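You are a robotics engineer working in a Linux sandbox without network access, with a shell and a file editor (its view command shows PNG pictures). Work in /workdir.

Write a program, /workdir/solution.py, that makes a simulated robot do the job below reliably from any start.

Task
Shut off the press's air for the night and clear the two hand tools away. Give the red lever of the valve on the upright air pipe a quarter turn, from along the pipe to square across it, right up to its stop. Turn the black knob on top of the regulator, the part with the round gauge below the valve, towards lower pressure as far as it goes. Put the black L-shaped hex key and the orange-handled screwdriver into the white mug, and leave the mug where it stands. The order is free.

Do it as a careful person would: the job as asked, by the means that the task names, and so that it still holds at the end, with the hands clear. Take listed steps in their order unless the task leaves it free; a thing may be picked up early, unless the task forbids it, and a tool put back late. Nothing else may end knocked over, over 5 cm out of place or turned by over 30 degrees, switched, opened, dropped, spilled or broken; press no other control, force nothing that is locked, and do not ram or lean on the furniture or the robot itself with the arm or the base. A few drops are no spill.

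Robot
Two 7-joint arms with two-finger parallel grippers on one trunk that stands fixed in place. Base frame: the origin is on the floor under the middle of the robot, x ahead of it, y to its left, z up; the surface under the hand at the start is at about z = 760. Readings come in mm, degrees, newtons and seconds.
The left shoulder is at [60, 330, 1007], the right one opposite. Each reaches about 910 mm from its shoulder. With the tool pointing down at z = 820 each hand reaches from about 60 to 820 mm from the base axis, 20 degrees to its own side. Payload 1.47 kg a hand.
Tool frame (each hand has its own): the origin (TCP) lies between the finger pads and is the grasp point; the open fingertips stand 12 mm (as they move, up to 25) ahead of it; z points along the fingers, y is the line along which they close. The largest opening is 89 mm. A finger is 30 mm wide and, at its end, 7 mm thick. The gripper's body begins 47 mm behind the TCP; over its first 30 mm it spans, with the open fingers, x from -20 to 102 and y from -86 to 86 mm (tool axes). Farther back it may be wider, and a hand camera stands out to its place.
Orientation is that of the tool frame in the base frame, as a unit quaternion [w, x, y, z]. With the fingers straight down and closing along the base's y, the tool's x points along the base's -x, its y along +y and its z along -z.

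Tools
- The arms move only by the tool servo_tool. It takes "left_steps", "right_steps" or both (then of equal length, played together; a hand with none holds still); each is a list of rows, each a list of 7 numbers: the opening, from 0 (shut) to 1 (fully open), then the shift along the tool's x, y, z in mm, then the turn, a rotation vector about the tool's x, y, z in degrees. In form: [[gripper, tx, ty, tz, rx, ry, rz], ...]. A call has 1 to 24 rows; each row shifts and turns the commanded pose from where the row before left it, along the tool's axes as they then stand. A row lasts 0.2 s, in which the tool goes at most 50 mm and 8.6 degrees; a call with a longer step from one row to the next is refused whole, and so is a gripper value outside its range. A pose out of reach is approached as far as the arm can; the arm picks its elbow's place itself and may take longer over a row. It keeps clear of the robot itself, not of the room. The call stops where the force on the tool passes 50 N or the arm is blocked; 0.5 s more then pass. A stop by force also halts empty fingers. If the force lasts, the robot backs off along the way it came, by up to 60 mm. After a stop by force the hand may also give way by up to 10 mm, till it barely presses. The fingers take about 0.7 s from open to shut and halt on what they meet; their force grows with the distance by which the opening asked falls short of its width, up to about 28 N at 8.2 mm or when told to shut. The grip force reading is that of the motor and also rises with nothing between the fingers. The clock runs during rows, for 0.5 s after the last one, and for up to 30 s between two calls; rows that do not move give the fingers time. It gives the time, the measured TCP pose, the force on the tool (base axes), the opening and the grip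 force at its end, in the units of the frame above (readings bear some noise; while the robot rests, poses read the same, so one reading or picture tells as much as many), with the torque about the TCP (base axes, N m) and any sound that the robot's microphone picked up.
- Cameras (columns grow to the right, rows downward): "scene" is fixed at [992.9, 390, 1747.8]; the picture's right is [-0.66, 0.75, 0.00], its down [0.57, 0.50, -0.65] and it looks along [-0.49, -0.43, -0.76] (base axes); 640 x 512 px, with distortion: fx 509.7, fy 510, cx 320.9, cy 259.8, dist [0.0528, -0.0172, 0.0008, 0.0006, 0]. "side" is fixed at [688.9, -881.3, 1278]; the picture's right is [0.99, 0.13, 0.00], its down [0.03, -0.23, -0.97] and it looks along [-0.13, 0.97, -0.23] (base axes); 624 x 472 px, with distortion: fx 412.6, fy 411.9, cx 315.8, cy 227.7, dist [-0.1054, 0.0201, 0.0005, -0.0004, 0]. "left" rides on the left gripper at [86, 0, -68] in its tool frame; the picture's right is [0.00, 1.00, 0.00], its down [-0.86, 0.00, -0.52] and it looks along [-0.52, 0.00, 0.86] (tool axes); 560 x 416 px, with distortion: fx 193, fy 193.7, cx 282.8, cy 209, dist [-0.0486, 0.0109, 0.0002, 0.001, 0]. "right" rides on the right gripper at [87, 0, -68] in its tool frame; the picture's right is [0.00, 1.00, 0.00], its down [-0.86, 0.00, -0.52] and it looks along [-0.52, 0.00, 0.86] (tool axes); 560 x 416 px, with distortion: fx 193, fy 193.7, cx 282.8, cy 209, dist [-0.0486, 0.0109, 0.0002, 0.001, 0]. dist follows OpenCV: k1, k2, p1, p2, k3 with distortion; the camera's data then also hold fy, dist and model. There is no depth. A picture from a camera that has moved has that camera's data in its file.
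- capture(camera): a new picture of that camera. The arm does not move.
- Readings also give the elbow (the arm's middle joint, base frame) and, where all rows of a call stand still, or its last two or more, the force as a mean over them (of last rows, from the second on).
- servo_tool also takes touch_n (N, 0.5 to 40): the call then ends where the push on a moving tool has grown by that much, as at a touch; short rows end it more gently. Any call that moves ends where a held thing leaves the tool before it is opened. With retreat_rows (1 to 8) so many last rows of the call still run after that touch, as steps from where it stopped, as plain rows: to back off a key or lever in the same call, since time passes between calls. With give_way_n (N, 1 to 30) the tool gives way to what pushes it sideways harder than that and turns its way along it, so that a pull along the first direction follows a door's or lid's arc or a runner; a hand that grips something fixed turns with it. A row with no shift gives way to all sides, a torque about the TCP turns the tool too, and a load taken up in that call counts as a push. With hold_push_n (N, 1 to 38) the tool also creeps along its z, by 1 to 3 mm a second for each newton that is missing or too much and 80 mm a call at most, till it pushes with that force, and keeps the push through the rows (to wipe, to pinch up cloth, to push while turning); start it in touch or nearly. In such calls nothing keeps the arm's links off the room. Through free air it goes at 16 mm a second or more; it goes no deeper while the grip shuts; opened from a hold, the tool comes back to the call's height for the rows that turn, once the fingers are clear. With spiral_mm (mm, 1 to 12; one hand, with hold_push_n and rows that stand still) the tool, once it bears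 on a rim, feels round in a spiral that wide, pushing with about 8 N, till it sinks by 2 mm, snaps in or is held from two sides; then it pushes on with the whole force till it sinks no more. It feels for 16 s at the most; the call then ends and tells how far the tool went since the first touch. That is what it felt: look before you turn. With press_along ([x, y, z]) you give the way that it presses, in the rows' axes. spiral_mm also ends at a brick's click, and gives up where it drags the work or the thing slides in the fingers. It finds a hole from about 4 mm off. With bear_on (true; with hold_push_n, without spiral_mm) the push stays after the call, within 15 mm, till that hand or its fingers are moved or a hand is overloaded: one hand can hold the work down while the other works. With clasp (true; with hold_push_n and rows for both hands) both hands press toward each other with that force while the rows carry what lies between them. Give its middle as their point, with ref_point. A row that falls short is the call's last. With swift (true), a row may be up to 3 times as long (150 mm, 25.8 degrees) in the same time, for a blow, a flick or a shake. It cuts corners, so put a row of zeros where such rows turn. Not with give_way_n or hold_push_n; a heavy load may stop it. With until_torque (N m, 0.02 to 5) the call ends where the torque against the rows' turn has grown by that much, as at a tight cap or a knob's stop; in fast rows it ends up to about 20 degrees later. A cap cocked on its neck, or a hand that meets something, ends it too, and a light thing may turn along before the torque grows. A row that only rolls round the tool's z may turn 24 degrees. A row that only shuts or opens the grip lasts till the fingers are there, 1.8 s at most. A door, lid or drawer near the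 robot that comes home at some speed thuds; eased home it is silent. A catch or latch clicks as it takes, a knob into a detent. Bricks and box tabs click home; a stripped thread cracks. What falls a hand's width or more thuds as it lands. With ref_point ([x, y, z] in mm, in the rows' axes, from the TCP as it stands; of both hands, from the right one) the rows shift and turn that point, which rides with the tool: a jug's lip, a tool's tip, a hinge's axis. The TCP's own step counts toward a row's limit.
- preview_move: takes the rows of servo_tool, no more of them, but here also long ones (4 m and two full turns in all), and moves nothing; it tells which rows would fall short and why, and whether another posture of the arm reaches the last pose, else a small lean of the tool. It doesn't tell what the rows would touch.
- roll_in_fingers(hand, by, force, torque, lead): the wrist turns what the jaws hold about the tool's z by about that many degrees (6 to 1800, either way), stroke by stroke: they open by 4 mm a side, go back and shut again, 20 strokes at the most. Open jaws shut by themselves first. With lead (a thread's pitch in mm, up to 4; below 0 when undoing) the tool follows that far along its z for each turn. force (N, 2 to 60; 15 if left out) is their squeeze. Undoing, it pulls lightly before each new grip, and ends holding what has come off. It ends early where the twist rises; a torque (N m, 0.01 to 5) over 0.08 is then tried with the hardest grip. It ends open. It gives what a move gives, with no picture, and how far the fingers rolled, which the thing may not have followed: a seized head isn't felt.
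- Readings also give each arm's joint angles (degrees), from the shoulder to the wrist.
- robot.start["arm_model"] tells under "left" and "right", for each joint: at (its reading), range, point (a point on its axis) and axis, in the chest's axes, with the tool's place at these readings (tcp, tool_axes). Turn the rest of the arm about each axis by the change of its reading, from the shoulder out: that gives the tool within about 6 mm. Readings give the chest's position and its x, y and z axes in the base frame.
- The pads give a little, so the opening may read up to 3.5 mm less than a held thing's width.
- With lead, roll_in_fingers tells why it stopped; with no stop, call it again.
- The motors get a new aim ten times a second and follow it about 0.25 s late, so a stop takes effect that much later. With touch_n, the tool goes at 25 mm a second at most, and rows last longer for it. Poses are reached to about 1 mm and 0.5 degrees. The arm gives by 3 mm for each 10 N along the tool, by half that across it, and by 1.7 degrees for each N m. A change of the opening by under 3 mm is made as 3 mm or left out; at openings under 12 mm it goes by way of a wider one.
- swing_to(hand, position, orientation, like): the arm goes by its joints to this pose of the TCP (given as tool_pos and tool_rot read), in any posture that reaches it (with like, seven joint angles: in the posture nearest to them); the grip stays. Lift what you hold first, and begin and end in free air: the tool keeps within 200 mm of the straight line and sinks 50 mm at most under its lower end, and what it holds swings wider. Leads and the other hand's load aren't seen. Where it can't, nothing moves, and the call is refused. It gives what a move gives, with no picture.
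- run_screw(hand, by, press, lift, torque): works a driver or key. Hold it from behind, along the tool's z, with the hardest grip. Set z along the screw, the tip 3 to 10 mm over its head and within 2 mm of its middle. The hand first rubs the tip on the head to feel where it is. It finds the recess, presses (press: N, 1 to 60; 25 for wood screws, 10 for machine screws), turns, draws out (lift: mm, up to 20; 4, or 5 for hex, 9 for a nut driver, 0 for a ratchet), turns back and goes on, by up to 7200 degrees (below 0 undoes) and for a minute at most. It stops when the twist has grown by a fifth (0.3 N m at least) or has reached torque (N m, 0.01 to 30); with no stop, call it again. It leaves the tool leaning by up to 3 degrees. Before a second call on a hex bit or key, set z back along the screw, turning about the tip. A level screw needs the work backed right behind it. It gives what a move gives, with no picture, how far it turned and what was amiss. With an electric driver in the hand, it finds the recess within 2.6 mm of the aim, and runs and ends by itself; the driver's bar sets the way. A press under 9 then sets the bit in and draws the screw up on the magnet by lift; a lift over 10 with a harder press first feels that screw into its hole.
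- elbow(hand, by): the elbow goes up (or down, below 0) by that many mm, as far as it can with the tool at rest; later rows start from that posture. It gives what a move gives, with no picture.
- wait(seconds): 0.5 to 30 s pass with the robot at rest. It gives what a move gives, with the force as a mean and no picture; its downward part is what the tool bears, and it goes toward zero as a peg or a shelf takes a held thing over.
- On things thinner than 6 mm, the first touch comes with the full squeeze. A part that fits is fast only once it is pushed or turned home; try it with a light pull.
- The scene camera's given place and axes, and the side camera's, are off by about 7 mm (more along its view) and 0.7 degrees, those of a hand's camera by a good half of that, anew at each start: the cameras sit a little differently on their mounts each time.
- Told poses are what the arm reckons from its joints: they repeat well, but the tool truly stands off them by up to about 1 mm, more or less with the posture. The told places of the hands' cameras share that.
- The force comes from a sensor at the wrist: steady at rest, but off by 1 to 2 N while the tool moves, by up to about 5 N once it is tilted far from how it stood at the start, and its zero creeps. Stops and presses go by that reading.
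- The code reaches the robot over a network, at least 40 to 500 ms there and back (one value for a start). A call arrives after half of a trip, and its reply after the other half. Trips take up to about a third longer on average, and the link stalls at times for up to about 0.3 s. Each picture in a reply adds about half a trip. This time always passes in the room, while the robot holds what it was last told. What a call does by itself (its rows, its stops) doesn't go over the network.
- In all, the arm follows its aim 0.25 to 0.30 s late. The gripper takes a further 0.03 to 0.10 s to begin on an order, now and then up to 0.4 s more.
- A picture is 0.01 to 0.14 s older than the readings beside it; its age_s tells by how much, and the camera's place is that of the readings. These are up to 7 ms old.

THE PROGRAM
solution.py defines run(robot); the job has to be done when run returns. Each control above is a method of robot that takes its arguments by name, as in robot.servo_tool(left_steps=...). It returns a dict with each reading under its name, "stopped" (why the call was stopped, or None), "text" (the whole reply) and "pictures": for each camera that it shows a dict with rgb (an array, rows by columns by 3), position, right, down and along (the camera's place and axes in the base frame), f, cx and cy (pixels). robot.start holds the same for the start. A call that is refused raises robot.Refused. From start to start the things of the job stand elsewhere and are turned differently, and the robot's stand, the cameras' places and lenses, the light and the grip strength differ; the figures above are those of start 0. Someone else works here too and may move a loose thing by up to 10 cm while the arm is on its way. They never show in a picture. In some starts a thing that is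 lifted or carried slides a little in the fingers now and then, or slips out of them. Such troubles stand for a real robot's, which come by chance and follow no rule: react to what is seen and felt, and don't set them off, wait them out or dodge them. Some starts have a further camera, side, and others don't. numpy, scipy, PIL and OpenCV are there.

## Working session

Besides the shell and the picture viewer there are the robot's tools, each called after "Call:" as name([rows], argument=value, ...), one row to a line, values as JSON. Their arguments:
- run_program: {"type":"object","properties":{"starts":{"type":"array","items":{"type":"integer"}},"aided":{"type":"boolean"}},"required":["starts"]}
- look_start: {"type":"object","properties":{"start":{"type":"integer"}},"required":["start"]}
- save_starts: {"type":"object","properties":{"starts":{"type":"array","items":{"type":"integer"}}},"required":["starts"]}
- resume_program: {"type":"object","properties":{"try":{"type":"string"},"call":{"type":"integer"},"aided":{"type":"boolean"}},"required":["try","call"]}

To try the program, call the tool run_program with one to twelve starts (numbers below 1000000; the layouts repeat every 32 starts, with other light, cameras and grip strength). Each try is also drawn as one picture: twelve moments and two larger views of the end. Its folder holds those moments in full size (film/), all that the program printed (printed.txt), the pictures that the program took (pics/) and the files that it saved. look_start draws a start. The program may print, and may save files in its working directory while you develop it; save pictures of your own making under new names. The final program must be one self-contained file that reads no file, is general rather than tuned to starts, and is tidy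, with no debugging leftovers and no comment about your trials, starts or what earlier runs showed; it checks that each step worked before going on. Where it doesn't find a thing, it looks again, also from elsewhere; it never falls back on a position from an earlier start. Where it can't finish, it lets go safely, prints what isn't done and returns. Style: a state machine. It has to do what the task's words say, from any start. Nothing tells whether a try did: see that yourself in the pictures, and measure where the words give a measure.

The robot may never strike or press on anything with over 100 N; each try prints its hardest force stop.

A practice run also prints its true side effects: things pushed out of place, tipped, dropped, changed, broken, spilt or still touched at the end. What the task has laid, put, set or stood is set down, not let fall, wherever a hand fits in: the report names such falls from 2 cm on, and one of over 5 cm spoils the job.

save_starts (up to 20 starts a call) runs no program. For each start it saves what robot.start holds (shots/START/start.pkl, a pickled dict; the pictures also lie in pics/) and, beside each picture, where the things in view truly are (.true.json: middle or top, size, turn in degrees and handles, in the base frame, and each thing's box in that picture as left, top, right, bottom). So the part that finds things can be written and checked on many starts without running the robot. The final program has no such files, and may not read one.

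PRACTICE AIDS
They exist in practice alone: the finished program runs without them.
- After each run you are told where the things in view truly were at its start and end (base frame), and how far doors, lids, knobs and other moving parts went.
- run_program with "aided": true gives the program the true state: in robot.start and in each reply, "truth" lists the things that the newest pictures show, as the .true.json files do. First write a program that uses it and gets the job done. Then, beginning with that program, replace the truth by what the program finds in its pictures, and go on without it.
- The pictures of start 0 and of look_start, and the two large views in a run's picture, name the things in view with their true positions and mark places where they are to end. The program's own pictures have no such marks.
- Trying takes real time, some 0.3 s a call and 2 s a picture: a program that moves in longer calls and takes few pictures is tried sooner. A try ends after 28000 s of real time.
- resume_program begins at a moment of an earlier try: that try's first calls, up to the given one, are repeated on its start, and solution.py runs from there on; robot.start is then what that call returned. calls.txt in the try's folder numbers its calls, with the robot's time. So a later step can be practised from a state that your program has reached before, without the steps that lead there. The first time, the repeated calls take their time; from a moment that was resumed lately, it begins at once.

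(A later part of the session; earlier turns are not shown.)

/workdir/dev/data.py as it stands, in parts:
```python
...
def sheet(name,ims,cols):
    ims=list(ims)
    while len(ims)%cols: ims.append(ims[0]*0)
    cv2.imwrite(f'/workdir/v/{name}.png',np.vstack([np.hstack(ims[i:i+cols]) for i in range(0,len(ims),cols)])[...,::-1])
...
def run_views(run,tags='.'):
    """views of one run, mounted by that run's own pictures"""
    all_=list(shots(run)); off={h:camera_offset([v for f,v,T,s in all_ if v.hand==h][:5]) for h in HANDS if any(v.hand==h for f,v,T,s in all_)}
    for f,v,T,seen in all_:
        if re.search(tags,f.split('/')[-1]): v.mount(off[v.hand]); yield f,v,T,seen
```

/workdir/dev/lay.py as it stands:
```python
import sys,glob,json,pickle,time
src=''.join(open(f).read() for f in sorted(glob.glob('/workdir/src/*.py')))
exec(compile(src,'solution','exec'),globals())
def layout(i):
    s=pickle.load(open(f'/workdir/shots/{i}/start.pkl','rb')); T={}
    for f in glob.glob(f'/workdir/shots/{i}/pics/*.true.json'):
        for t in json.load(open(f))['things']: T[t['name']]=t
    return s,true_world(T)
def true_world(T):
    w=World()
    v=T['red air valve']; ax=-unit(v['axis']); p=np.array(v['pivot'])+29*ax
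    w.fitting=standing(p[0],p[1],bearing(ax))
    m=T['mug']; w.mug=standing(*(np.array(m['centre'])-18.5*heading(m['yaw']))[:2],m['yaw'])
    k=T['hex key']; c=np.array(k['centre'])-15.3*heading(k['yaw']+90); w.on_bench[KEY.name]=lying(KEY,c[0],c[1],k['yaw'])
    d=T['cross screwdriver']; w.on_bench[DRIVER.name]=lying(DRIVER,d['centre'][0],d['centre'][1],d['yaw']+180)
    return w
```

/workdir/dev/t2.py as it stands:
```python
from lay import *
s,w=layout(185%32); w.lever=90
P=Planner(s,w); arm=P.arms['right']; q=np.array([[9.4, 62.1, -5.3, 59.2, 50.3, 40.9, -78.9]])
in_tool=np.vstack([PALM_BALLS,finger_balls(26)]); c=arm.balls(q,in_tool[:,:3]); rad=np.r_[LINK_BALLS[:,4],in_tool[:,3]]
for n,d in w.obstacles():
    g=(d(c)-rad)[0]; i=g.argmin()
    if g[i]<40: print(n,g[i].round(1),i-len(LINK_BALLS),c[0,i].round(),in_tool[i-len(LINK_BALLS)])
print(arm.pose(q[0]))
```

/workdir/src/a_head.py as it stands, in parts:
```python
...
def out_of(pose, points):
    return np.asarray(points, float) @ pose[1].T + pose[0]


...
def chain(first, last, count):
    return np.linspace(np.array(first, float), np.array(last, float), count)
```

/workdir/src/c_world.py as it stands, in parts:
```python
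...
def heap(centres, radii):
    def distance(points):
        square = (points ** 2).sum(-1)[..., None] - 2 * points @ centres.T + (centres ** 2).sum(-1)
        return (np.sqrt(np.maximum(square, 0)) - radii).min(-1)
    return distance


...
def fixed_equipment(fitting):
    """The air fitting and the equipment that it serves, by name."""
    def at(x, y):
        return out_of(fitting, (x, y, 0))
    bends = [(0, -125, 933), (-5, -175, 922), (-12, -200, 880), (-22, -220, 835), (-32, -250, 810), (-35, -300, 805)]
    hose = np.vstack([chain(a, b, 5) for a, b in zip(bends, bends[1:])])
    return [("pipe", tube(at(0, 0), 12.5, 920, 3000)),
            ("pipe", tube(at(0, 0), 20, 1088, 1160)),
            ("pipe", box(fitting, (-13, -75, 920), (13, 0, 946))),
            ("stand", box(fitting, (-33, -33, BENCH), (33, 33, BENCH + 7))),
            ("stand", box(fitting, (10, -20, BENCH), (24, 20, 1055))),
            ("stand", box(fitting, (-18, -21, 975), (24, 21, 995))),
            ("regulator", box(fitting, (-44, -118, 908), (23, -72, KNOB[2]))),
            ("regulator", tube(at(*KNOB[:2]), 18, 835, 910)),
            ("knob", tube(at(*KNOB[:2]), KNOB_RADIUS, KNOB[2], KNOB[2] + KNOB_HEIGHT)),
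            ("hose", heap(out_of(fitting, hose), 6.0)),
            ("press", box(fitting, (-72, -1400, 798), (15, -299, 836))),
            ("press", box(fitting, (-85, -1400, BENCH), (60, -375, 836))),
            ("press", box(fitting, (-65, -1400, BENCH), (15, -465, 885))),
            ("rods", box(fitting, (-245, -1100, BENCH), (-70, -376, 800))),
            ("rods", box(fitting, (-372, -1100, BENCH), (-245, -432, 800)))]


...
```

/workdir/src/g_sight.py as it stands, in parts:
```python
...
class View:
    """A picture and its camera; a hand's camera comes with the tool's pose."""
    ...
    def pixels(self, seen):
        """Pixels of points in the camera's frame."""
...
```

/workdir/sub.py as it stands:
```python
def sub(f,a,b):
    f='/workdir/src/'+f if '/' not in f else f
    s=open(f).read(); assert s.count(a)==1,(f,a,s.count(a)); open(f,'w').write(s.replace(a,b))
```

View /workdir/v/t.png

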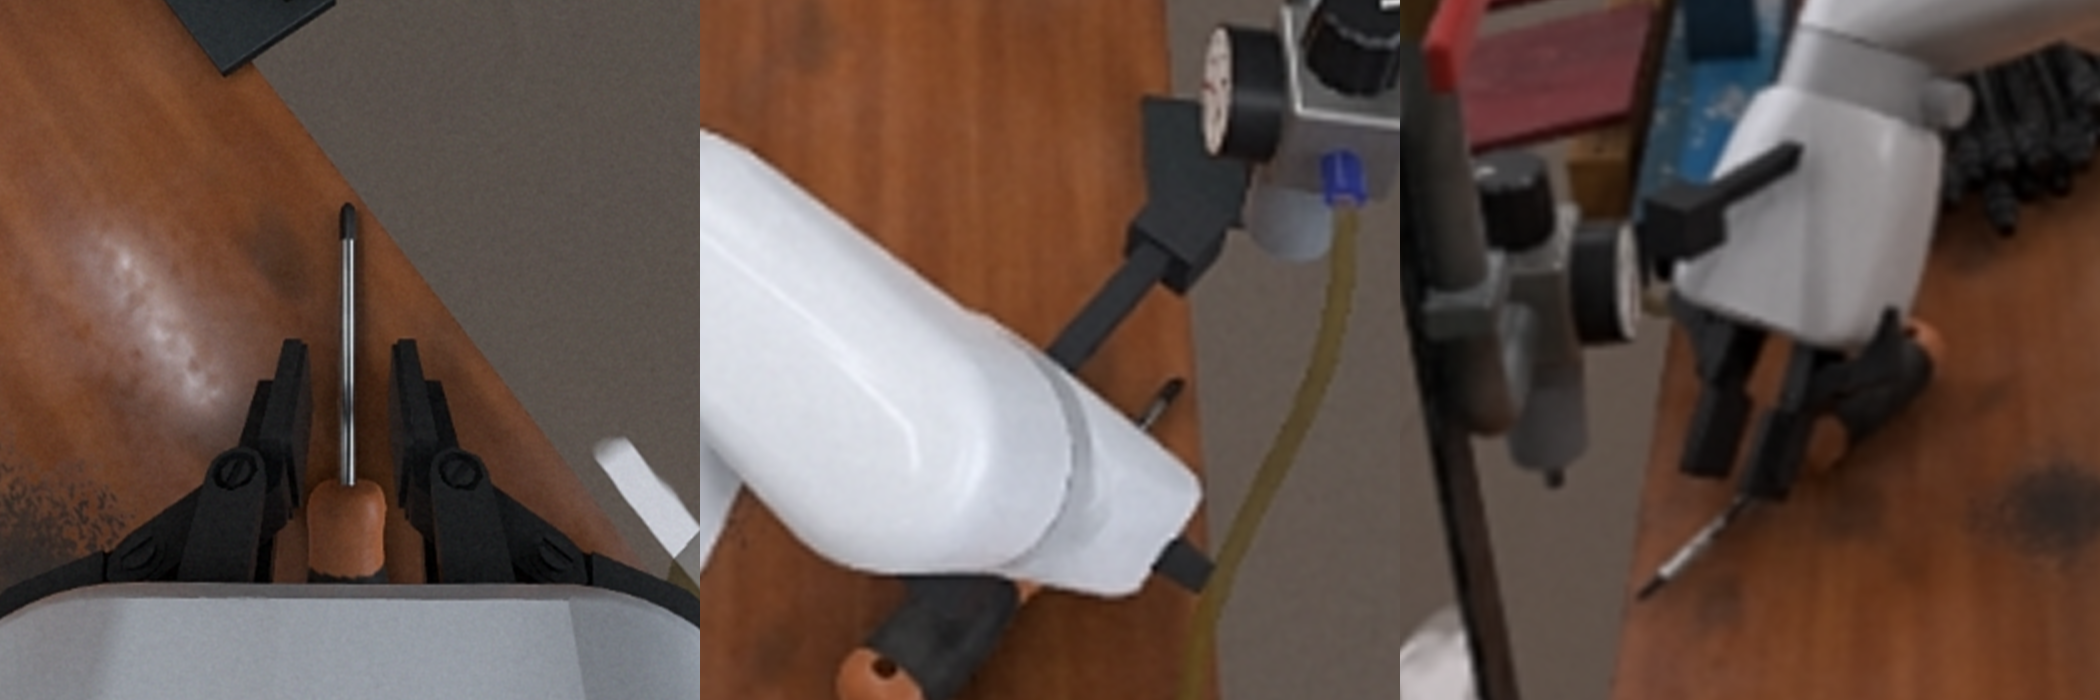

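```bash
cd /workdir/dev; export OMP_NUM_THREADS=1; cat > hs.py <<'EOF'
from data import *
bends = np.array([(0, -125, 933), (-5, -175, 922), (-12, -200, 880), (-22, -220, 835), (-32, -250, 810), (-35, -300, 805)],float)
if len(sys.argv)>1: bends=np.array(eval(sys.argv[1]),float)
hose = np.vstack([chain(a, b, 5) for a, b in zip(bends, bends[1:])])
ims=[]
def show(v,fit,rgb):
    s=3; im=cv2.resize(np.ascontiguousarray(rgb),None,fx=s,fy=s,interpolation=cv2.INTER_CUBIC)
    for p in out_of(fit,hose):
        u=v.pixels((p-v.eye)@v.R); cv2.circle(im,tuple(np.round((u+.5)*s).astype(int)),2,(0,255,0),-1)
    u=v.pixels((out_of(fit,(-38,-234,846))-v.eye)@v.R); cv2.circle(im,tuple(np.round((u+.5)*s).astype(int)),4,(255,0,255),-1)
    u=v.pixels((out_of(fit,(-15,-215,860))-v.eye)@v.R)
    if 30<u[0]<rgb.shape[1]-30 and 30<u[1]<rgb.shape[0]-30: ims.append(cv2.getRectSubPix(im,(450,450),tuple(map(float,u*s))))
for f,v,T,seen in run_views('029_start185'):
    fit=true_world(T).fitting
    if np.linalg.norm(v.eye-out_of(fit,(-15,-215,860)))<430 and len(ims)<6: show(v,fit,v.picture['rgb'])
s,w=layout(25)
for c in s['pictures']:
    if c in('scene','side'): show(View(s['pictures'][c]),w.fitting,s['pictures'][c]['rgb'])
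sheet('hs',ims,4)
EOF
python hs.py
```

```text
(no output)
```

View /workdir/v/hs.png

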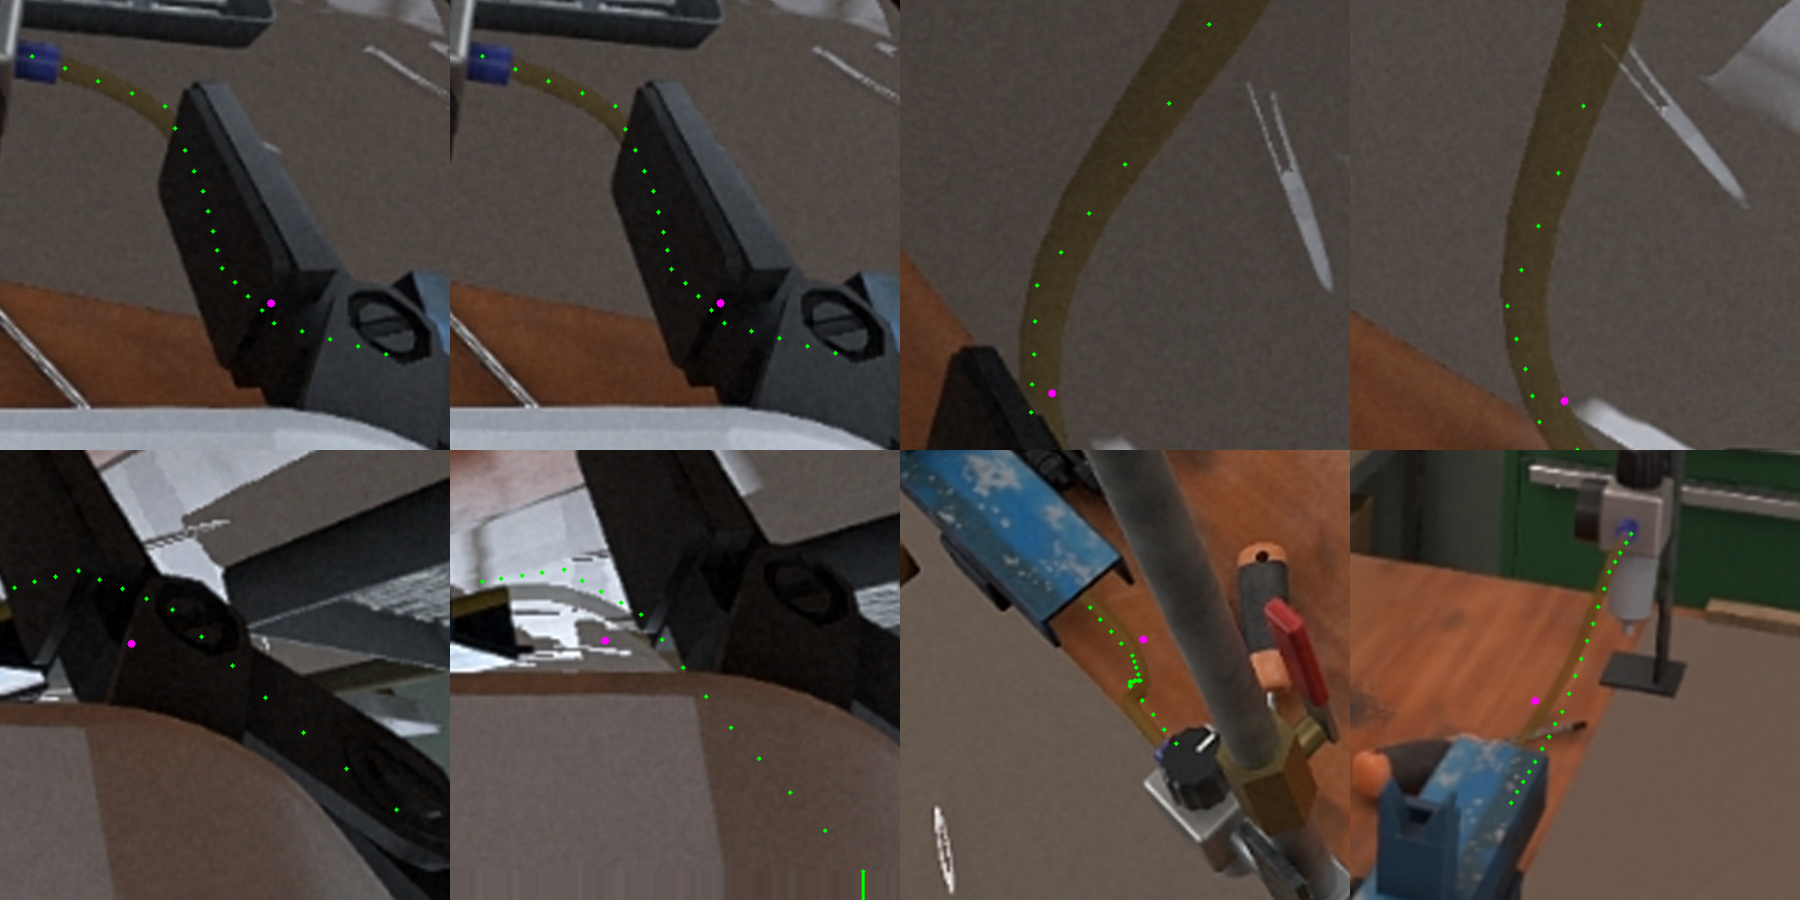

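```bash
cd /workdir/dev; export OMP_NUM_THREADS=1; python hs.py "[(0,-125,933),(-5,-172,923),(-15,-203,886),(-28,-228,845),(-35,-256,821),(-37,-300,814)]"
```

```text
(no output)
```

View /workdir/v/hs.png

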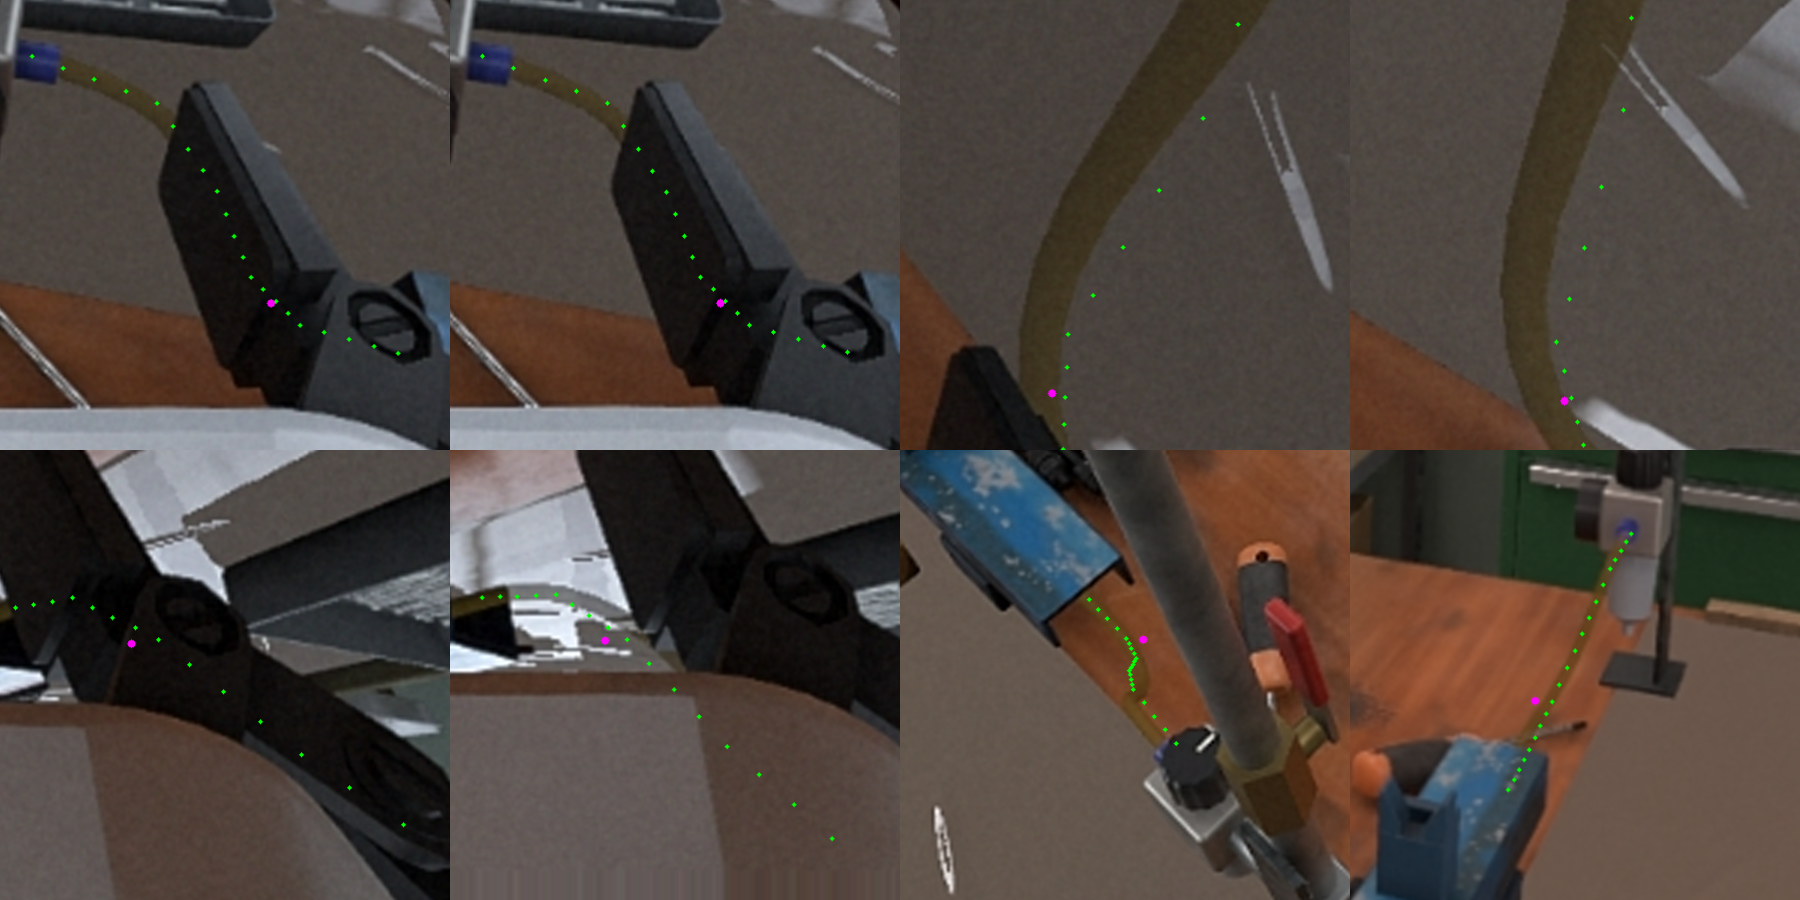

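```bash
cd /workdir/dev; export OMP_NUM_THREADS=1; cat > hs2.py <<'EOF'
from data import *
b0 = np.array([(0, -125, 933), (-5, -175, 922), (-12, -200, 880), (-22, -220, 835), (-32, -250, 810), (-35, -300, 805)],float)
V=[]
for run in ('029_start185','029_start153','029_start154','029_start203','029_start159','029_start186','029_start139'):
  for f,v,T,seen in run_views(run):
    fit=true_world(T).fitting; c=out_of(fit,(-15,-215,860)); d=np.linalg.norm(v.eye-c)
    u=v.pixels((c-v.eye)@v.R)
    if d>520 or not(30<u[0]<530 and 30<u[1]<330) or ((c-v.eye)@v.R)[2]<60: continue
    rgb=cv2.GaussianBlur(v.picture['rgb'].astype(np.float32),(0,0),0.8)+3
    m=(rgb[...,1]/rgb[...,2]>1.5)&(rgb[...,0]/rgb[...,1]<1.35)&(rgb[...,1]>35)
    sd=ndimage.distance_transform_edt(~m)-ndimage.distance_transform_edt(m)
    V.append((v,fit,sd*d/193))
print(len(V))
def res(x):
    b=x.reshape(-1,3); h=np.vstack([chain(a,c,5)[:4] for a,c in zip(b,b[1:])]); out=[]
    for v,fit,sd in V:
        u=v.pixels((out_of(fit,h)-v.eye)@v.R)
        out.append(ndimage.map_coordinates(sd,u.T[::-1],order=1,mode='nearest')+5)
    return np.r_[np.concatenate(out),0.5*(b-b0)[:,1],0.1*(b-b0).ravel()]
r=optimize.least_squares(res,b0.ravel(),loss='cauchy',f_scale=4,diff_step=None,x_scale=5,jac='3-point')
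print(r.x.reshape(-1,3).round(), np.median(np.abs(res(b0.ravel()))), np.median(np.abs(r.fun)))
print([tuple(int(a) for a in p) for p in r.x.reshape(-1,3).round()])
EOF
python hs2.py | tee /tmp/hs.txt; python hs.py "$(tail -1 /tmp/hs.txt)"
```

```text
35
[[  -0. -156.  922.]
 [   1. -157.  922.]
 [   3. -185.  900.]
 [ -32. -223.  842.]
 [ -43. -285.  815.]
 [ -37. -302.  802.]] 21.099359798458252 8.761345349967298
[(0, -156, 922), (1, -157, 922), (3, -185, 900), (-32, -223, 842), (-43, -285, 815), (-37, -302, 802)]
```

View /workdir/v/hs.png

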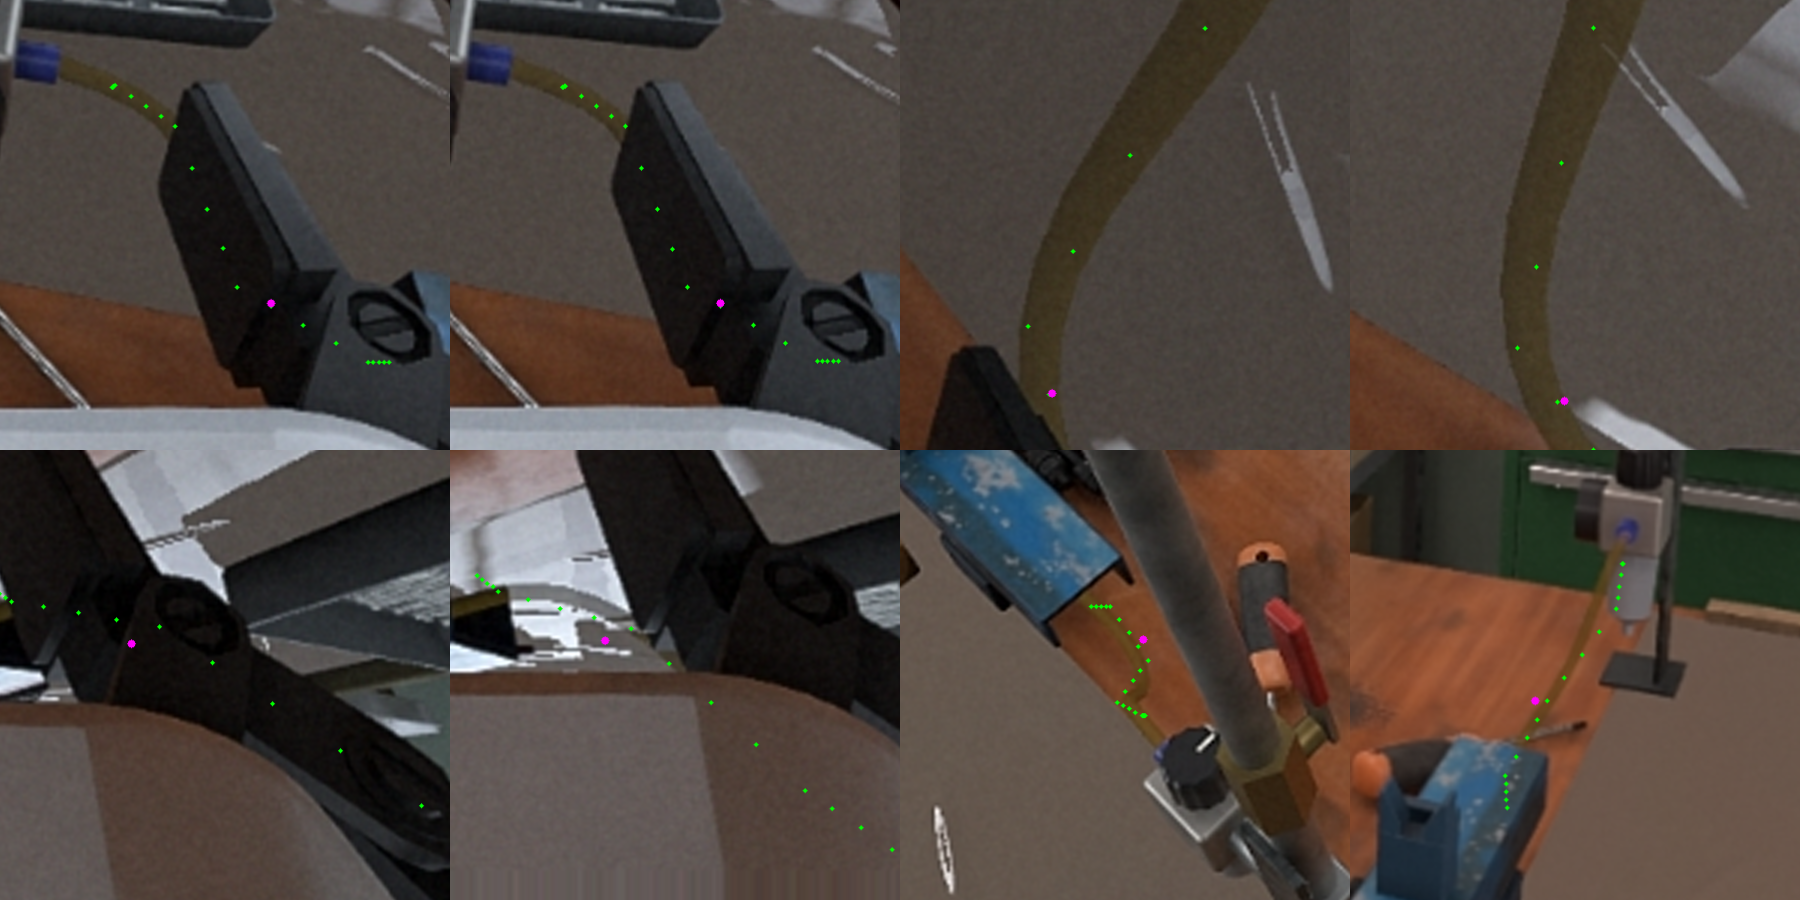

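```bash
cd /workdir; python - <<'EOF'
from sub import sub
sub('c_world.py','bends = [(0, -125, 933), (-5, -175, 922), (-12, -200, 880), (-22, -220, 835), (-32, -250, 810), (-35, -300, 805)]','bends = [(0, -125, 933), (-4, -172, 921), (-15, -198, 881), (-31, -224, 842), (-38, -256, 821), (-38, -300, 812)]')
sub('c_world.py','heap(out_of(fitting, hose), 6.0)','heap(out_of(fitting, hose), 8.0)')
EOF
cd dev; export OMP_NUM_THREADS=1; python t2.py; (python sim.py fixed 0 16 > /tmp/s0.txt &  python sim.py fixed 16 32 > /tmp/s1.txt; wait); cat /tmp/s0.txt /tmp/s1.txt | cut -c1-220
```

```text
bench 14.4 35 [ 820. -159.  778.] [-11.5        -16.5         21.35435261   3.5       ]
robot -35.9 -26 [  47. -253. 1007.] [11.5        16.5        21.35435261  3.5       ]
regulator 14.1 20 [ 844. -155.  920.] [ 90.   0. -80.  25.]
hose -5.6 34 [ 857. -230.  840.] [  0.   56.1 -47.8   8. ]
screwdriver 5.8 35 [ 820. -159.  778.] [-11.5        -16.5         21.35435261   3.5       ]
(array([ 830.66754834, -172.4782863 ,  801.81980488]), array([[ 0.47499568,  0.79668519,  0.37372705],
       [ 0.62866271, -0.60438944,  0.48938396],
       [ 0.61576163,  0.00249299, -0.78792858]]))
  0 pipe [850.  50.] mug [491.  46.] k(712,143) d(581,-139): prop-l stow-r stow-r n=3 43s 
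  1 pipe [850.  50.] mug [395. -95.] k(567,129) d(676,-200): fs-r(568,-177) prop-r stow-r stow-r n=4 40s 
  2 pipe [900. 200.] mug [344. 158.] k(793,77) d(669,43): fh-l(703,233) prop-l stow-r stow-l n=4 31s 
  3 pipe [850.  50.] mug [435. -10.] k(651,25) d(436,-329): prop-r stow-r stow-r n=3 12s 
  4 pipe [850.  50.] mug [326. -52.] k(528,-242) d(365,-251): prop-r stow-l stow-l n=3 25s 
  5 pipe [850.  50.] mug [ 368. -257.] k(642,-209) d(543,-183): prop-r stow-r stow-r n=3 20s 
  6 pipe [ 900. -100.] mug [425. -40.] k(689,-49) d(607,-231): prop-r stow-r stow-r n=3 22s 
  7 pipe [850.  50.] mug [358.  87.] k(623,144) d(554,-146): prop-l stow-r stow-l n=3 15s 
  8 pipe [900. 200.] mug [334. 223.] k(584,150) d(480,-130): prop-l stow-r stow-l n=3 47s 
  9 pipe [850.  50.] mug [ 303. -122.] k(493,-290) d(405,-403): prop-r stow-l stow-r n=3 12s 
 10 pipe [778. 495.] mug [320. 165.] k(661,155) d(470,186): prop-l stow-l stow-l n=3 28s 
 11 pipe [850. 250.] mug [284. 182.] k(686,-38) d(806,12): fs-l(596,165) prop-l stow-r stow-l n=4 29s 
 12 pipe [850. 250.] mug [301. 286.] k(750,51) d(449,-124): fh-l(496,105) prop-r stow-r stow-l n=4 33s 
 13 pipe [850.  50.] mug [ 321. -166.] k(667,-14) d(499,-1): prop-r stow-r stow-l n=3 28s 
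 14 pipe [850.  50.] mug [459.  83.] k(620,-136) d(275,-130): prop-r stow-l stow-l n=3 16s 
 15 pipe [850. 100.] mug [248.  44.] k(766,58) d(478,-95): fh-l(512,112) prop-l stow-l stow-r n=4 22s 
 16 pipe [850. 250.] mug [321. 294.] k(687,-65) d(496,209): fs-l(530,104) fh-r(598,-1) fs-l(441,40) prop-l stow-l stow-l n=6 54s 
 17 pipe [900. 300.] mug [449. 242.] k(891,148) d(629,216): fh-l(715,110) prop-l stow-l stow-l n=4 23s 
 18 pipe [900. 100.] mug [308.  59.] k(776,-180) d(421,-137): fh-r(521,-126) prop-r stow-r stow-l n=4 43s 
 19 pipe [850.  50.] mug [338. -30.] k(532,96) d(348,-307): prop-l stow-l stow-l n=3 16s 
 20 pipe [850. 250.] mug [413.  74.] k(355,229) d(471,-99): fs-l(527,72) prop-r stow-l stow-r n=4 30s 
 21 pipe [850.  50.] mug [ 359. -103.] k(778,21) d(531,-249): fh-r(568,-132) prop-l stow-r stow-r n=4 26s 
 22 pipe [850.  50.] mug [ 426. -153.] k(488,59) d(721,-166): fs-r(632,-231) prop-r stow-r stow-r n=4 63s 
 23 pipe [850.  50.] mug [397.  20.] k(647,168) d(748,-88): prop-l stow-r fs-r(572,-125) stow-l n=4 48s 
 24 pipe [850. 100.] mug [365. 131.] k(548,120) d(698,129): prop-l stow-l stow-l n=3 10s 
 25 pipe [900.   0.] mug [332. -65.] k(635,-75) d(816,-189): fs-r(562,-243) prop-r stow-r stow-r n=4 20s 
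 26 pipe [900. 200.] mug [408. 107.] k(618,-16) d(799,7): fs-l(589,160) prop-l stow-l stow-l n=4 24s 
 27 pipe [850.   0.] mug [379.  92.] k(408,-95) d(330,-255): prop-l stow-r stow-l n=3 20s 
 28 pipe [900. 200.] mug [452.  -5.] k(794,77) d(567,-54): fh-l(583,229) prop-l stow-r stow-r n=4 18s 
 29 pipe [850.  50.] mug [284. 100.] k(490,-29) d(389,-191): prop-r stow-r stow-l n=3 29s 
 30 pipe [850. 150.] mug [ 317. -134.] k(788,47) d(478,-9): fh-l(534,101) prop-l stow-l stow-l n=4 17s 
 31 pipe [850.  50.] mug [ 430. -269.] k(589,-309) d(723,-198): prop-r stow-r stow-r n=3 8s 
```

```bash
cd /workdir; cat src/g_sight.py src/h_find.py
```

```text
# ---------------------------------------------------------------- outlines

# Weights for the logarithms of red, green and blue: how the inside of an edge differs from its outside.
DARK, PALE, GREY, BLACK, RUBBER = (-1.2, 0, 0), (0, 0, 1.2), (-1.5, 0, 1.5), (-1.7, 0, 1.1), (-1.5, 0, 0.7)
RED, BRASS, ORANGE = (1.5, -1.5, 0), (0.8, 0.8, -1.6), (1.5, 0, -1.5)


def edge(first, last, count, colour, out, radius=0.0, facing=(0, 0, 0)):
    """Bits of the outline of a line with that radius: place, tangent, outward side, seen from, colour, radius."""
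    first, last = np.array(first, float), np.array(last, float)
    return np.array([[*(first + (last - first) * (k + 0.5) / count), *unit(last - first), *out, *facing, *colour, radius]
                     for k in range(count)])


def bar(first, last, count, colour, radius):
    """Both sides of a round bar."""
    return [edge(a, b, count, colour, (0, 0, 0), radius) for a, b in ((first, last), (last, first))]


def ring(centre, radius, count, colour, side=1, facing=0, frame=np.eye(3)):
    """A circle about the frame's z; with facing, only its near (1) or far (-1) part counts."""
    bits = []
    for yaw in np.arange(count) * 360 / count:
        out, along = frame @ heading(yaw), frame @ heading(yaw + 90)
        place = centre + radius * out
        bits.append(edge(place - along, place + along, 1, colour, side * out, facing=facing * out))
    return np.vstack(bits)


def mirrored(bits):
    return np.vstack([bits, bits * ((1, -1, 1) * 4 + (1, 1, 1, 1))])


class Outline:
    """The edges of a thing in its own frame, in parts that all have to show."""

    def __init__(self, *parts, seesaw=0.0):
        bits = np.vstack(parts).astype(np.float32)
        self.place, self.tangent, self.out, self.facing, self.colour = (bits[:, k:k + 3] for k in range(0, 15, 3))
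        self.radius = bits[:, 15]
        self.parts = np.repeat(np.eye(len(parts), dtype=np.float32), [len(part) for part in parts], axis=0)
        self.seesaw = seesaw      # when it slopes, it rests this far from its origin

    def poses(self, states):
        """The poses for rows of x, y, z, yaw, pitch and roll."""
        points = states[:, :3] + self.seesaw * np.abs(np.sin(np.radians(states[:, 4:5]))) * Z
        return points, Rotation.from_euler("ZYX", states[:, 3:], degrees=True).as_matrix()

    def pose(self, state):
        points, turns = self.poses(state[None])
        return points[0], turns[0]


HAND_OUTLINE = Outline(
    mirrored(edge((11, 44.4, 9.2), (-11, 44.4, 9.2), 7, DARK, Z)),
    mirrored(edge((-14, 44.4, 6), (-14, 44.4, -24), 7, DARK, -X)),
    mirrored(edge((14.5, 47, 10.1), (14.5, 50, 10.1), 3, DARK, Z)),
    mirrored(edge((14.5, 53.5, -6), (14.5, 53.7, -24), 7, DARK, Y)),
    mirrored(edge((11.4, 64.4, -40), (11.4, 71.4, -47), 7, DARK, Y)),
    edge((26.7, -25, -49.1), (26.7, 25, -49.1), 10, PALE, Z))
KEY_OUTLINE = Outline(
    *bar((-46, 0, 0), (-2, 0, 0), 5, BLACK, 2.9), *bar((-2, 0, 0), (40, 0, 0), 5, BLACK, 2.9),
    *bar((45, 7, 0), (45, 32, 0), 4, BLACK, 2.9), np.vstack(bar((-44, 0, 0), (44, 0, 0), 4, GREY, 2.9)),
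    np.vstack([edge((-46, -1, 0), (-46, 1, 0), 2, BLACK, -X, 2), edge((44, 31.5, 0), (46, 31.5, 0), 2, BLACK, Y, 2)]),
    seesaw=KEY_BEND)
DRIVER_GRIP = np.vstack(bar((29, 0, 0), (43, 0, 0), 2, RUBBER, 15) + bar((43, 0, 0), (83, 0, 0), 5, RUBBER, 16.2))
DRIVER_OUTLINE = Outline(
    DRIVER_GRIP, DRIVER_GRIP,
    np.vstack([edge((26.5, -7, 12.2), (26.5, 7, 12.2), 6, GREY, -X), edge((86, -9, 15), (86, 9, 15), 3, GREY, X)]),
    *bar((-8, 0, 0), (-98, 0, 0), 9, GREY, 3))
MUG_OUTLINE = Outline(
    ring(MUG_RIM * Z, MUG_OUTER + 0.5, 40, PALE, facing=-1),
    ring(MUG_RIM * Z, MUG_INNER - 0.5, 20, np.multiply(PALE, 2), side=-1))
HANDLE_OUTLINE = Outline(*bar((48, 0, 838), (72, 0, 832), 6, PALE, 7))
LEVER_OUTLINE = Outline(
    *(edge((0, 5.5 * side, SLEEVE[0] + 3), (0, 5.5 * side, SLEEVE[1] - 3), 9, RED, side * Y, 3.5) for side in (1, -1)),
    np.vstack([edge((0, -6, SLEEVE[0] + 3), (0, 6, SLEEVE[0] + 3), 3, RED, -Z, 3),
               edge((0, -6, SLEEVE[1] - 3), (0, 6, SLEEVE[1] - 3), 3, RED, Z, 3)]))
NEEDLE_OUTLINE = Outline(*bar((-1, 0, 3), (-1, 0, 18), 8, (0.8, -2, 0), 0.8))
BENCH_EDGE = edge((-620, BENCH_SIDE, BENCH), (-60, BENCH_SIDE, BENCH), 16, ORANGE, Y)


def fitting_outline(lever, *more):
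    """The lever at that angle, the valve's body, the dial and the knob."""
    R, sleeve = turn(-X, lever), LEVER_OUTLINE
    return Outline(
        np.column_stack([sleeve.place @ R.T + PIVOT, sleeve.tangent @ R.T, sleeve.out @ R.T, sleeve.facing,
                         sleeve.colour, sleeve.radius]),
        np.vstack(bar((0, 0, 1094), (0, 0, 1118), 4, BRASS, 15)),
        ring(DIAL, DIAL_RADIUS, 20, PALE, frame=axes(X, Z)),
        np.vstack([*bar(KNOB + 4 * Z, KNOB + 26 * Z, 4, DARK, KNOB_RADIUS),
                   ring(KNOB, KNOB_RADIUS, 12, DARK, facing=1)]), *more)


# ---------------------------------------------------------------- matching outlines to pictures

# What an open hand hides from its own camera, in the tool's frame; this is the left half.
OWN_HAND = np.array([(20, 0, -45), (20, 33, -45), (-17, 48, -32), (-17, 42, -25), (-17, 42, 14), (17, 42, 14),
                     (17, 54, 14), (17, 60, -22), (17, 76, -32), (17, 100, -62), (30, 110, -95), (50, 0, -95)], float)


class View:
    """A picture and its camera; a hand's camera comes with the tool's pose."""

    def __init__(self, picture, tool=None):
        self.picture, self.tool = picture, tool
        self.told = np.array(picture["position"], float)
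        self.eye = self.told
        self.R = np.array([picture["right"], picture["down"], picture["along"]], float).T
        rgb = cv2.GaussianBlur(np.asarray(picture["rgb"], np.float32), (0, 0), 0.6)
        self.image = np.dstack([np.log(rgb + 10), np.ones(rgb.shape[:2], np.float32)])

    def mount(self, offset):
        """Take the camera as standing this far from its told place in the tool's frame, and blank out the hand."""
        self.eye = self.told + self.tool[1] @ offset
        corners = np.vstack([OWN_HAND, OWN_HAND[::-1] * (1, -1, 1)])
        border = np.vstack([chain(a, b, 6) for a, b in zip(corners, corners[1:])])
        pixels = self.pixels((out_of(self.tool, border) - self.eye) @ self.R)
        clear = np.ones(self.image.shape[:2], np.float32)
        cv2.fillPoly(clear, [np.round(pixels).astype(np.int32)], 0)
        self.image[..., 3] = clear

    def pixels(self, seen):
        """Pixels of points in the camera's frame."""
        k1, k2, p1, p2, k3 = self.picture.get("dist", (0,) * 5)
        depth = np.maximum(seen[..., 2], 1e-3)
        x, y = np.clip(seen[..., 0] / depth, -3, 3), np.clip(seen[..., 1] / depth, -3, 3)
        square = x * x + y * y
        scale = 1 + square * (k1 + square * (k2 + square * k3))
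        u = x * scale + 2 * p1 * x * y + p2 * (square + 2 * x * x)
        v = y * scale + p1 * (square + 2 * y * y) + 2 * p2 * x * y
        focal = self.picture["f"]
        u, v = focal * u + self.picture["cx"], self.picture.get("fy", focal) * v + self.picture["cy"]
        return np.stack([u, v], -1) - 0.5

    def colours(self, seen):
        """The logarithms of the colours at a table of points in the camera's frame, and whether each shows."""
        found = cv2.remap(self.image, self.pixels(seen).astype(np.float32), None, cv2.INTER_LINEAR)
        return found[..., :3], (found[..., 3] > 0.99) & (seen[..., 2] > 20)

    def colours_at(self, points):
        return self.colours((points - self.eye) @ self.R)

    def contrast(self, outline, states, slack, gain):
        """For each state and bit of the outline: how well the edge shows, and whether it is in sight."""
        points, turns = outline.poses(states)
        to_camera = (turns.transpose(0, 2, 1) @ self.R).astype(np.float32)
        ray = outline.place - ((self.eye - points)[:, None] @ turns).astype(np.float32)
        normal = np.cross(outline.tangent, ray)
        normal /= np.sqrt((normal ** 2).sum(-1, keepdims=True)) + 1e-6
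        normal *= np.where((normal * outline.out).sum(-1, keepdims=True) < 0, np.float32(-1), np.float32(1))
        seen, normal = ray @ to_camera, normal @ to_camera
        step = np.float32(slack / self.picture["f"]) * np.abs(seen[..., 2])
        inward = np.where(outline.radius > 0, np.maximum(outline.radius - step, 0), -step)
        inside, shown_in = self.colours(seen + inward[..., None] * normal)
        outside, shown_out = self.colours(seen + (outline.radius + step)[..., None] * normal)
        shown = shown_in & shown_out & ((ray * outline.facing).sum(-1) <= 0)
        return np.tanh(gain * ((inside - outside) * outline.colour).sum(-1)) * shown, shown


def match(views, outline, states, slack=1.5, strict=0.0):
    """How well an outline shows in each state, up to 1; a strict match minds the worst part more than the contrast."""
    scores = []
    for first in range(0, len(states), 4000):
        some = states[first:first + 4000]
        contrast, shown = map(sum, zip(*(view.contrast(outline, some, slack, 0.7 + 3 * strict) for view in views)))
        counts = np.maximum(shown.astype(np.float32) @ outline.parts, 0.5 * outline.parts.sum(0))
        parts = contrast @ outline.parts / counts
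        scores.append((1 - strict) * parts.mean(1) + strict * parts.min(1))
    return np.concatenate(scores)


def refine(views, outline, state, spread, rounds=8):
    """The best state near this one, by ever closer random trials; also how well it matches."""
    rng = np.random.default_rng(0)
    for shrink in 0.65 ** np.arange(rounds):
        trials = np.vstack([state, state + rng.normal(size=(250, 6)) * spread * shrink])
        scores = match(views, outline, trials, 1 + 2 * shrink)
        state = trials[np.argsort(-scores)[:1 if shrink > 0.5 else 6]].mean(0)
    return state, match(views, outline, state[None], 2.5, 0.5)[0]


def search(view, outline, states, spread, last=None, keep=6):
    """The best of many rough states and the last known one once they are refined, and how well it matches."""
    found = [] if last is None else [refine([view], outline, last, spread)]
    scores = match([view], outline, states, 3.5, 0.25) if len(states) else []
    while len(found) < keep and np.max(scores, initial=0) > 0.1:
        best = states[np.argmax(scores)]
        found.append(refine([view], outline, best, spread))
        apart = np.abs(states - best)
        scores = np.where((apart[:, :2].max(1) < 14) & (np.abs(wrap(apart[:, 3:])).max(1) < 25), 0, scores)
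    return max(found, key=lambda pair: pair[1], default=(None, 0.0))


def camera_offset(views):
    """How far a hand's camera stands from its told place, going by the outline of the open fingers."""
    blank = [View(dict(view.picture, position=into(view.tool, view.told), right=view.R[:, 0] @ view.tool[1],
                       down=view.R[:, 1] @ view.tool[1], along=view.R[:, 2] @ view.tool[1])) for view in views]
    shifts = np.array([(*shift, 0, 0, 0) for shift in itertools.product(np.arange(-13.5, 14, 1.5), repeat=3)])
    best = shifts[match(blank, HAND_OUTLINE, shifts, 4).argmax()]
    return -refine(blank, HAND_OUTLINE, best, (2, 2, 2, 0, 0, 0))[0][:3]


# ---------------------------------------------------------------- finding things

NEARBY = 150.0           # how far from its last place a thing is looked for first


def states_at(points, *turns, back=0.0):
    """States for every point with every yaw, pitch and roll; the points lie that far along the thing's x."""
    angles = np.tile(list(itertools.product(*turns)), (len(points), 1))
    points = np.repeat(points, np.prod([len(values) for values in turns]), axis=0)
    return np.hstack([points - back * heading(angles[:, 0]), angles])


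def in_the_open(view, fitting, points):
    """Whether points on the bench lie clear of the press and the rods, and are seen from high enough."""
    x, y, _ = np.moveaxis(into(fitting, points), -1, 0)
    rays = unit(view.eye - points)
    free = ((x < -85) | (y > -300)) & (rays[..., 2] > 0.5)
    for name, distance in fixed_equipment(fitting):
        if name == "rods":
            free &= distance(points + 20 * rays) > 0
    return free


def bench_grid(view, fitting, step, last):
    """A table of points on the bench top, and which of them are in the open, near a last state if one is given."""
    x, y = np.mgrid[BENCH_FRONT - 45:120:step, -620:BENCH_SIDE + 37:step]
    points = out_of(fitting, np.stack([x, y, np.full(x.shape, BENCH)], -1))
    free = (x > BENCH_FRONT + 5) & (y < BENCH_SIDE - 5) & in_the_open(view, fitting, points)
    return points, free if last is None else free & (span(points, last) < NEARBY)


def dark_spots(view, fitting, last, height, width, count=1200):
    """The points at that height over the bench where a dark bar of that width is likeliest to lie."""
    step = min(width / 3, 5)
    points, free = bench_grid(view, fitting, step, last)
    points = points + height * Z
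    colours, shown = view.colours_at(points)
    tone = ndimage.gaussian_filter(colours @ (2, 0, -1), 0.2 * width / step)
    depth = (ndimage.grey_closing(tone, int(1.3 * width / step) * 2 + 1) - tone) * (free & shown)
    depth *= (depth >= ndimage.maximum_filter(depth, (3, 1))) | (depth >= ndimage.maximum_filter(depth, (1, 3)))
    order = np.argsort(-depth, axis=None)[:count]
    return points.reshape(-1, 3)[order[depth.ravel()[order] > 0.2]]


def find_key(view, fitting, last=None):
    spots = dark_spots(view, fitting, last, KEY.height, 6)
    states = states_at(spots, range(0, 360, 8), (0,) if last is None else (0, 11), (0, 180), back=20)
    return search(view, KEY_OUTLINE, states, (3, 3, 0, 4, 0, 0), last)


def key_slope(view, key, driver):
    """The key's slope; it is propped if it crosses the screwdriver's bright shaft and hides it there."""
    along_key, along_driver = crossing(key, driver)
    if not (-36 < along_key < 10 and -100 < along_driver < -4 and abs(key[1][:, 0] @ driver[1][:, 0]) < 0.9):
        return 0.0
    x, y = np.mgrid[-9:9.1:0.5, -10:10.1:0.5]
    patch = out_of(key, along_key * X) + x[..., None] * key[1][:, 0] + y[..., None] * driver[1][:, 0]
    blue = np.exp(view.colours_at(patch)[0][..., 2])
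    on_key, beside = (blue[:, lanes].mean(1) for lanes in (np.abs(y[0]) <= 1.5, np.abs(y[0]) >= 6))
    row = beside.argmax()
    hidden = on_key[row] - on_key.min() < 0.77 * (beside[row] - on_key.min())
    return propped_slope(driver, along_key, along_driver) if hidden and beside[row] > 1.6 * beside.min() else 0.0


def find_driver(view, fitting, last=None):
    spots = dark_spots(view, fitting, last, DRIVER.height, 30)
    states = states_at(spots, range(0, 360, 4), [DRIVER.droop], [0], back=56)
    shafts = states[:, :3] - 55 * heading(states[:, 3])
    return search(view, DRIVER_OUTLINE, states[in_the_open(view, fitting, shafts)], (4, 4, 0, 3, 0, 0), last)


def find_mug(view, fitting, last=None):
    points, free = bench_grid(view, fitting, 4, last)
    colours, shown = view.colours_at(points + (MUG_RIM - BENCH) * Z)
    pale = shown & (colours[..., 2] > colours[..., 0] - 0.25) & (colours[..., 2] > np.percentile(view.image[..., 2], 55))
    free &= ndimage.uniform_filter(pale.astype(float), 21) > 0.2
    return search(view, MUG_OUTLINE, states_at(points[free] - BENCH * Z, [0], [0], [0]), (3, 3, 0, 0, 0, 0), last)


def find_fitting(view):
    """Try every distance and yaw towards each red patch of the picture."""
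    yaws, pitches = np.radians(np.mgrid[-90:110:0.25, -35:50:0.25])
    rays = np.stack([np.cos(yaws), np.sin(yaws), -np.tan(pitches)], -1)
    colours, shown = view.colours_at(view.eye + 500 * rays)
    redness = (colours[..., 0] - colours[..., 1:].max(-1) - np.abs(colours[..., 1] - colours[..., 2])) * shown
    patches, count = ndimage.label(redness > 0.45)
    places = []
    for patch in range(1, count + 1):
        ray = rays[patches == patch]
        along = np.arange(120, 1100, 8.0)[:, None] * ray.mean(0) + view.eye
        if len(ray) > 12:
            places += list(along[np.abs(along[:, 2] - PIVOT[2] - np.mean(SLEEVE)) < 30] * (1, 1, 0))
    states = states_at(np.reshape(places, (-1, 3)), range(-70, 91, 5), [0], [0], back=PIVOT[0])
    return search(view, fitting_outline(0), states, (5, 5, 0, 4, 0, 0))


def find_pointer(view, outline, fitting, pivot):
    """The angle of the lever or the needle from straight up towards the fitting's y, and how well it matches."""
    points = out_of(fitting, pivot + np.array(list(itertools.product([0], (-2, 0, 2), (-2, 0, 2)))))
    states = states_at(points, [bearing(fitting[1][:, 0])], [0], range(-180, 180, 3))
    state, score = search(view, outline, states, (1, 1, 1, 0, 0, 3), keep=2)
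    return (None, 0.0) if state is None else (-state[5], score)


def find_handle(view, mug):
    states = states_at(mug[None], range(0, 360, 3), [0], [0])
    return states[match([view], HANDLE_OUTLINE, states, 3, 0.25).argmax(), 3]


def orange_in_mug(view, mug):
    """From above: the share of the mug's mouth in which the screwdriver's orange shows."""
    x, y = np.mgrid[-32:33, -32:33]
    colours, shown = view.colours_at(mug + np.stack([x, y, np.full(x.shape, MUG_RIM)], -1))
    return np.mean((shown & (colours[..., 0] - colours[..., 2] > 0.6))[np.hypot(x, y) < MUG_INNER - 3])


def streak_in_mug(view, mug):
    """From above: the bearing of the darkest narrow streak across the mug's inner wall, and how dark it is."""
    yaws = np.arange(0, 360, 2)
    points = heading(yaws)[:, None] * np.arange(26, 32)[:, None] + mug + MUG_RIM * Z
    green = view.colours_at(points)[0][..., 1]
    depth = np.median(ndimage.grey_closing(green, (17, 1), mode="wrap") - green, axis=1)
    return yaws[depth.argmax()], depth.max()


def bared_bench(before, now, mug):
    """The share of the mug's place that has turned from white to the colour of wood between two fixed views."""
    x, y = np.mgrid[-64:65:2, -64:65:2]
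    points = mug + (BENCH + MUG_RIM) / 2 * Z + np.stack([x, y], -1) @ now.R[:, :2].T
    warmer = (now.colours_at(points)[0] - before.colours_at(points)[0]) @ (1, 0, -1)
    return np.mean(warmer[np.hypot(x, y) <= 64] > 0.3)
```

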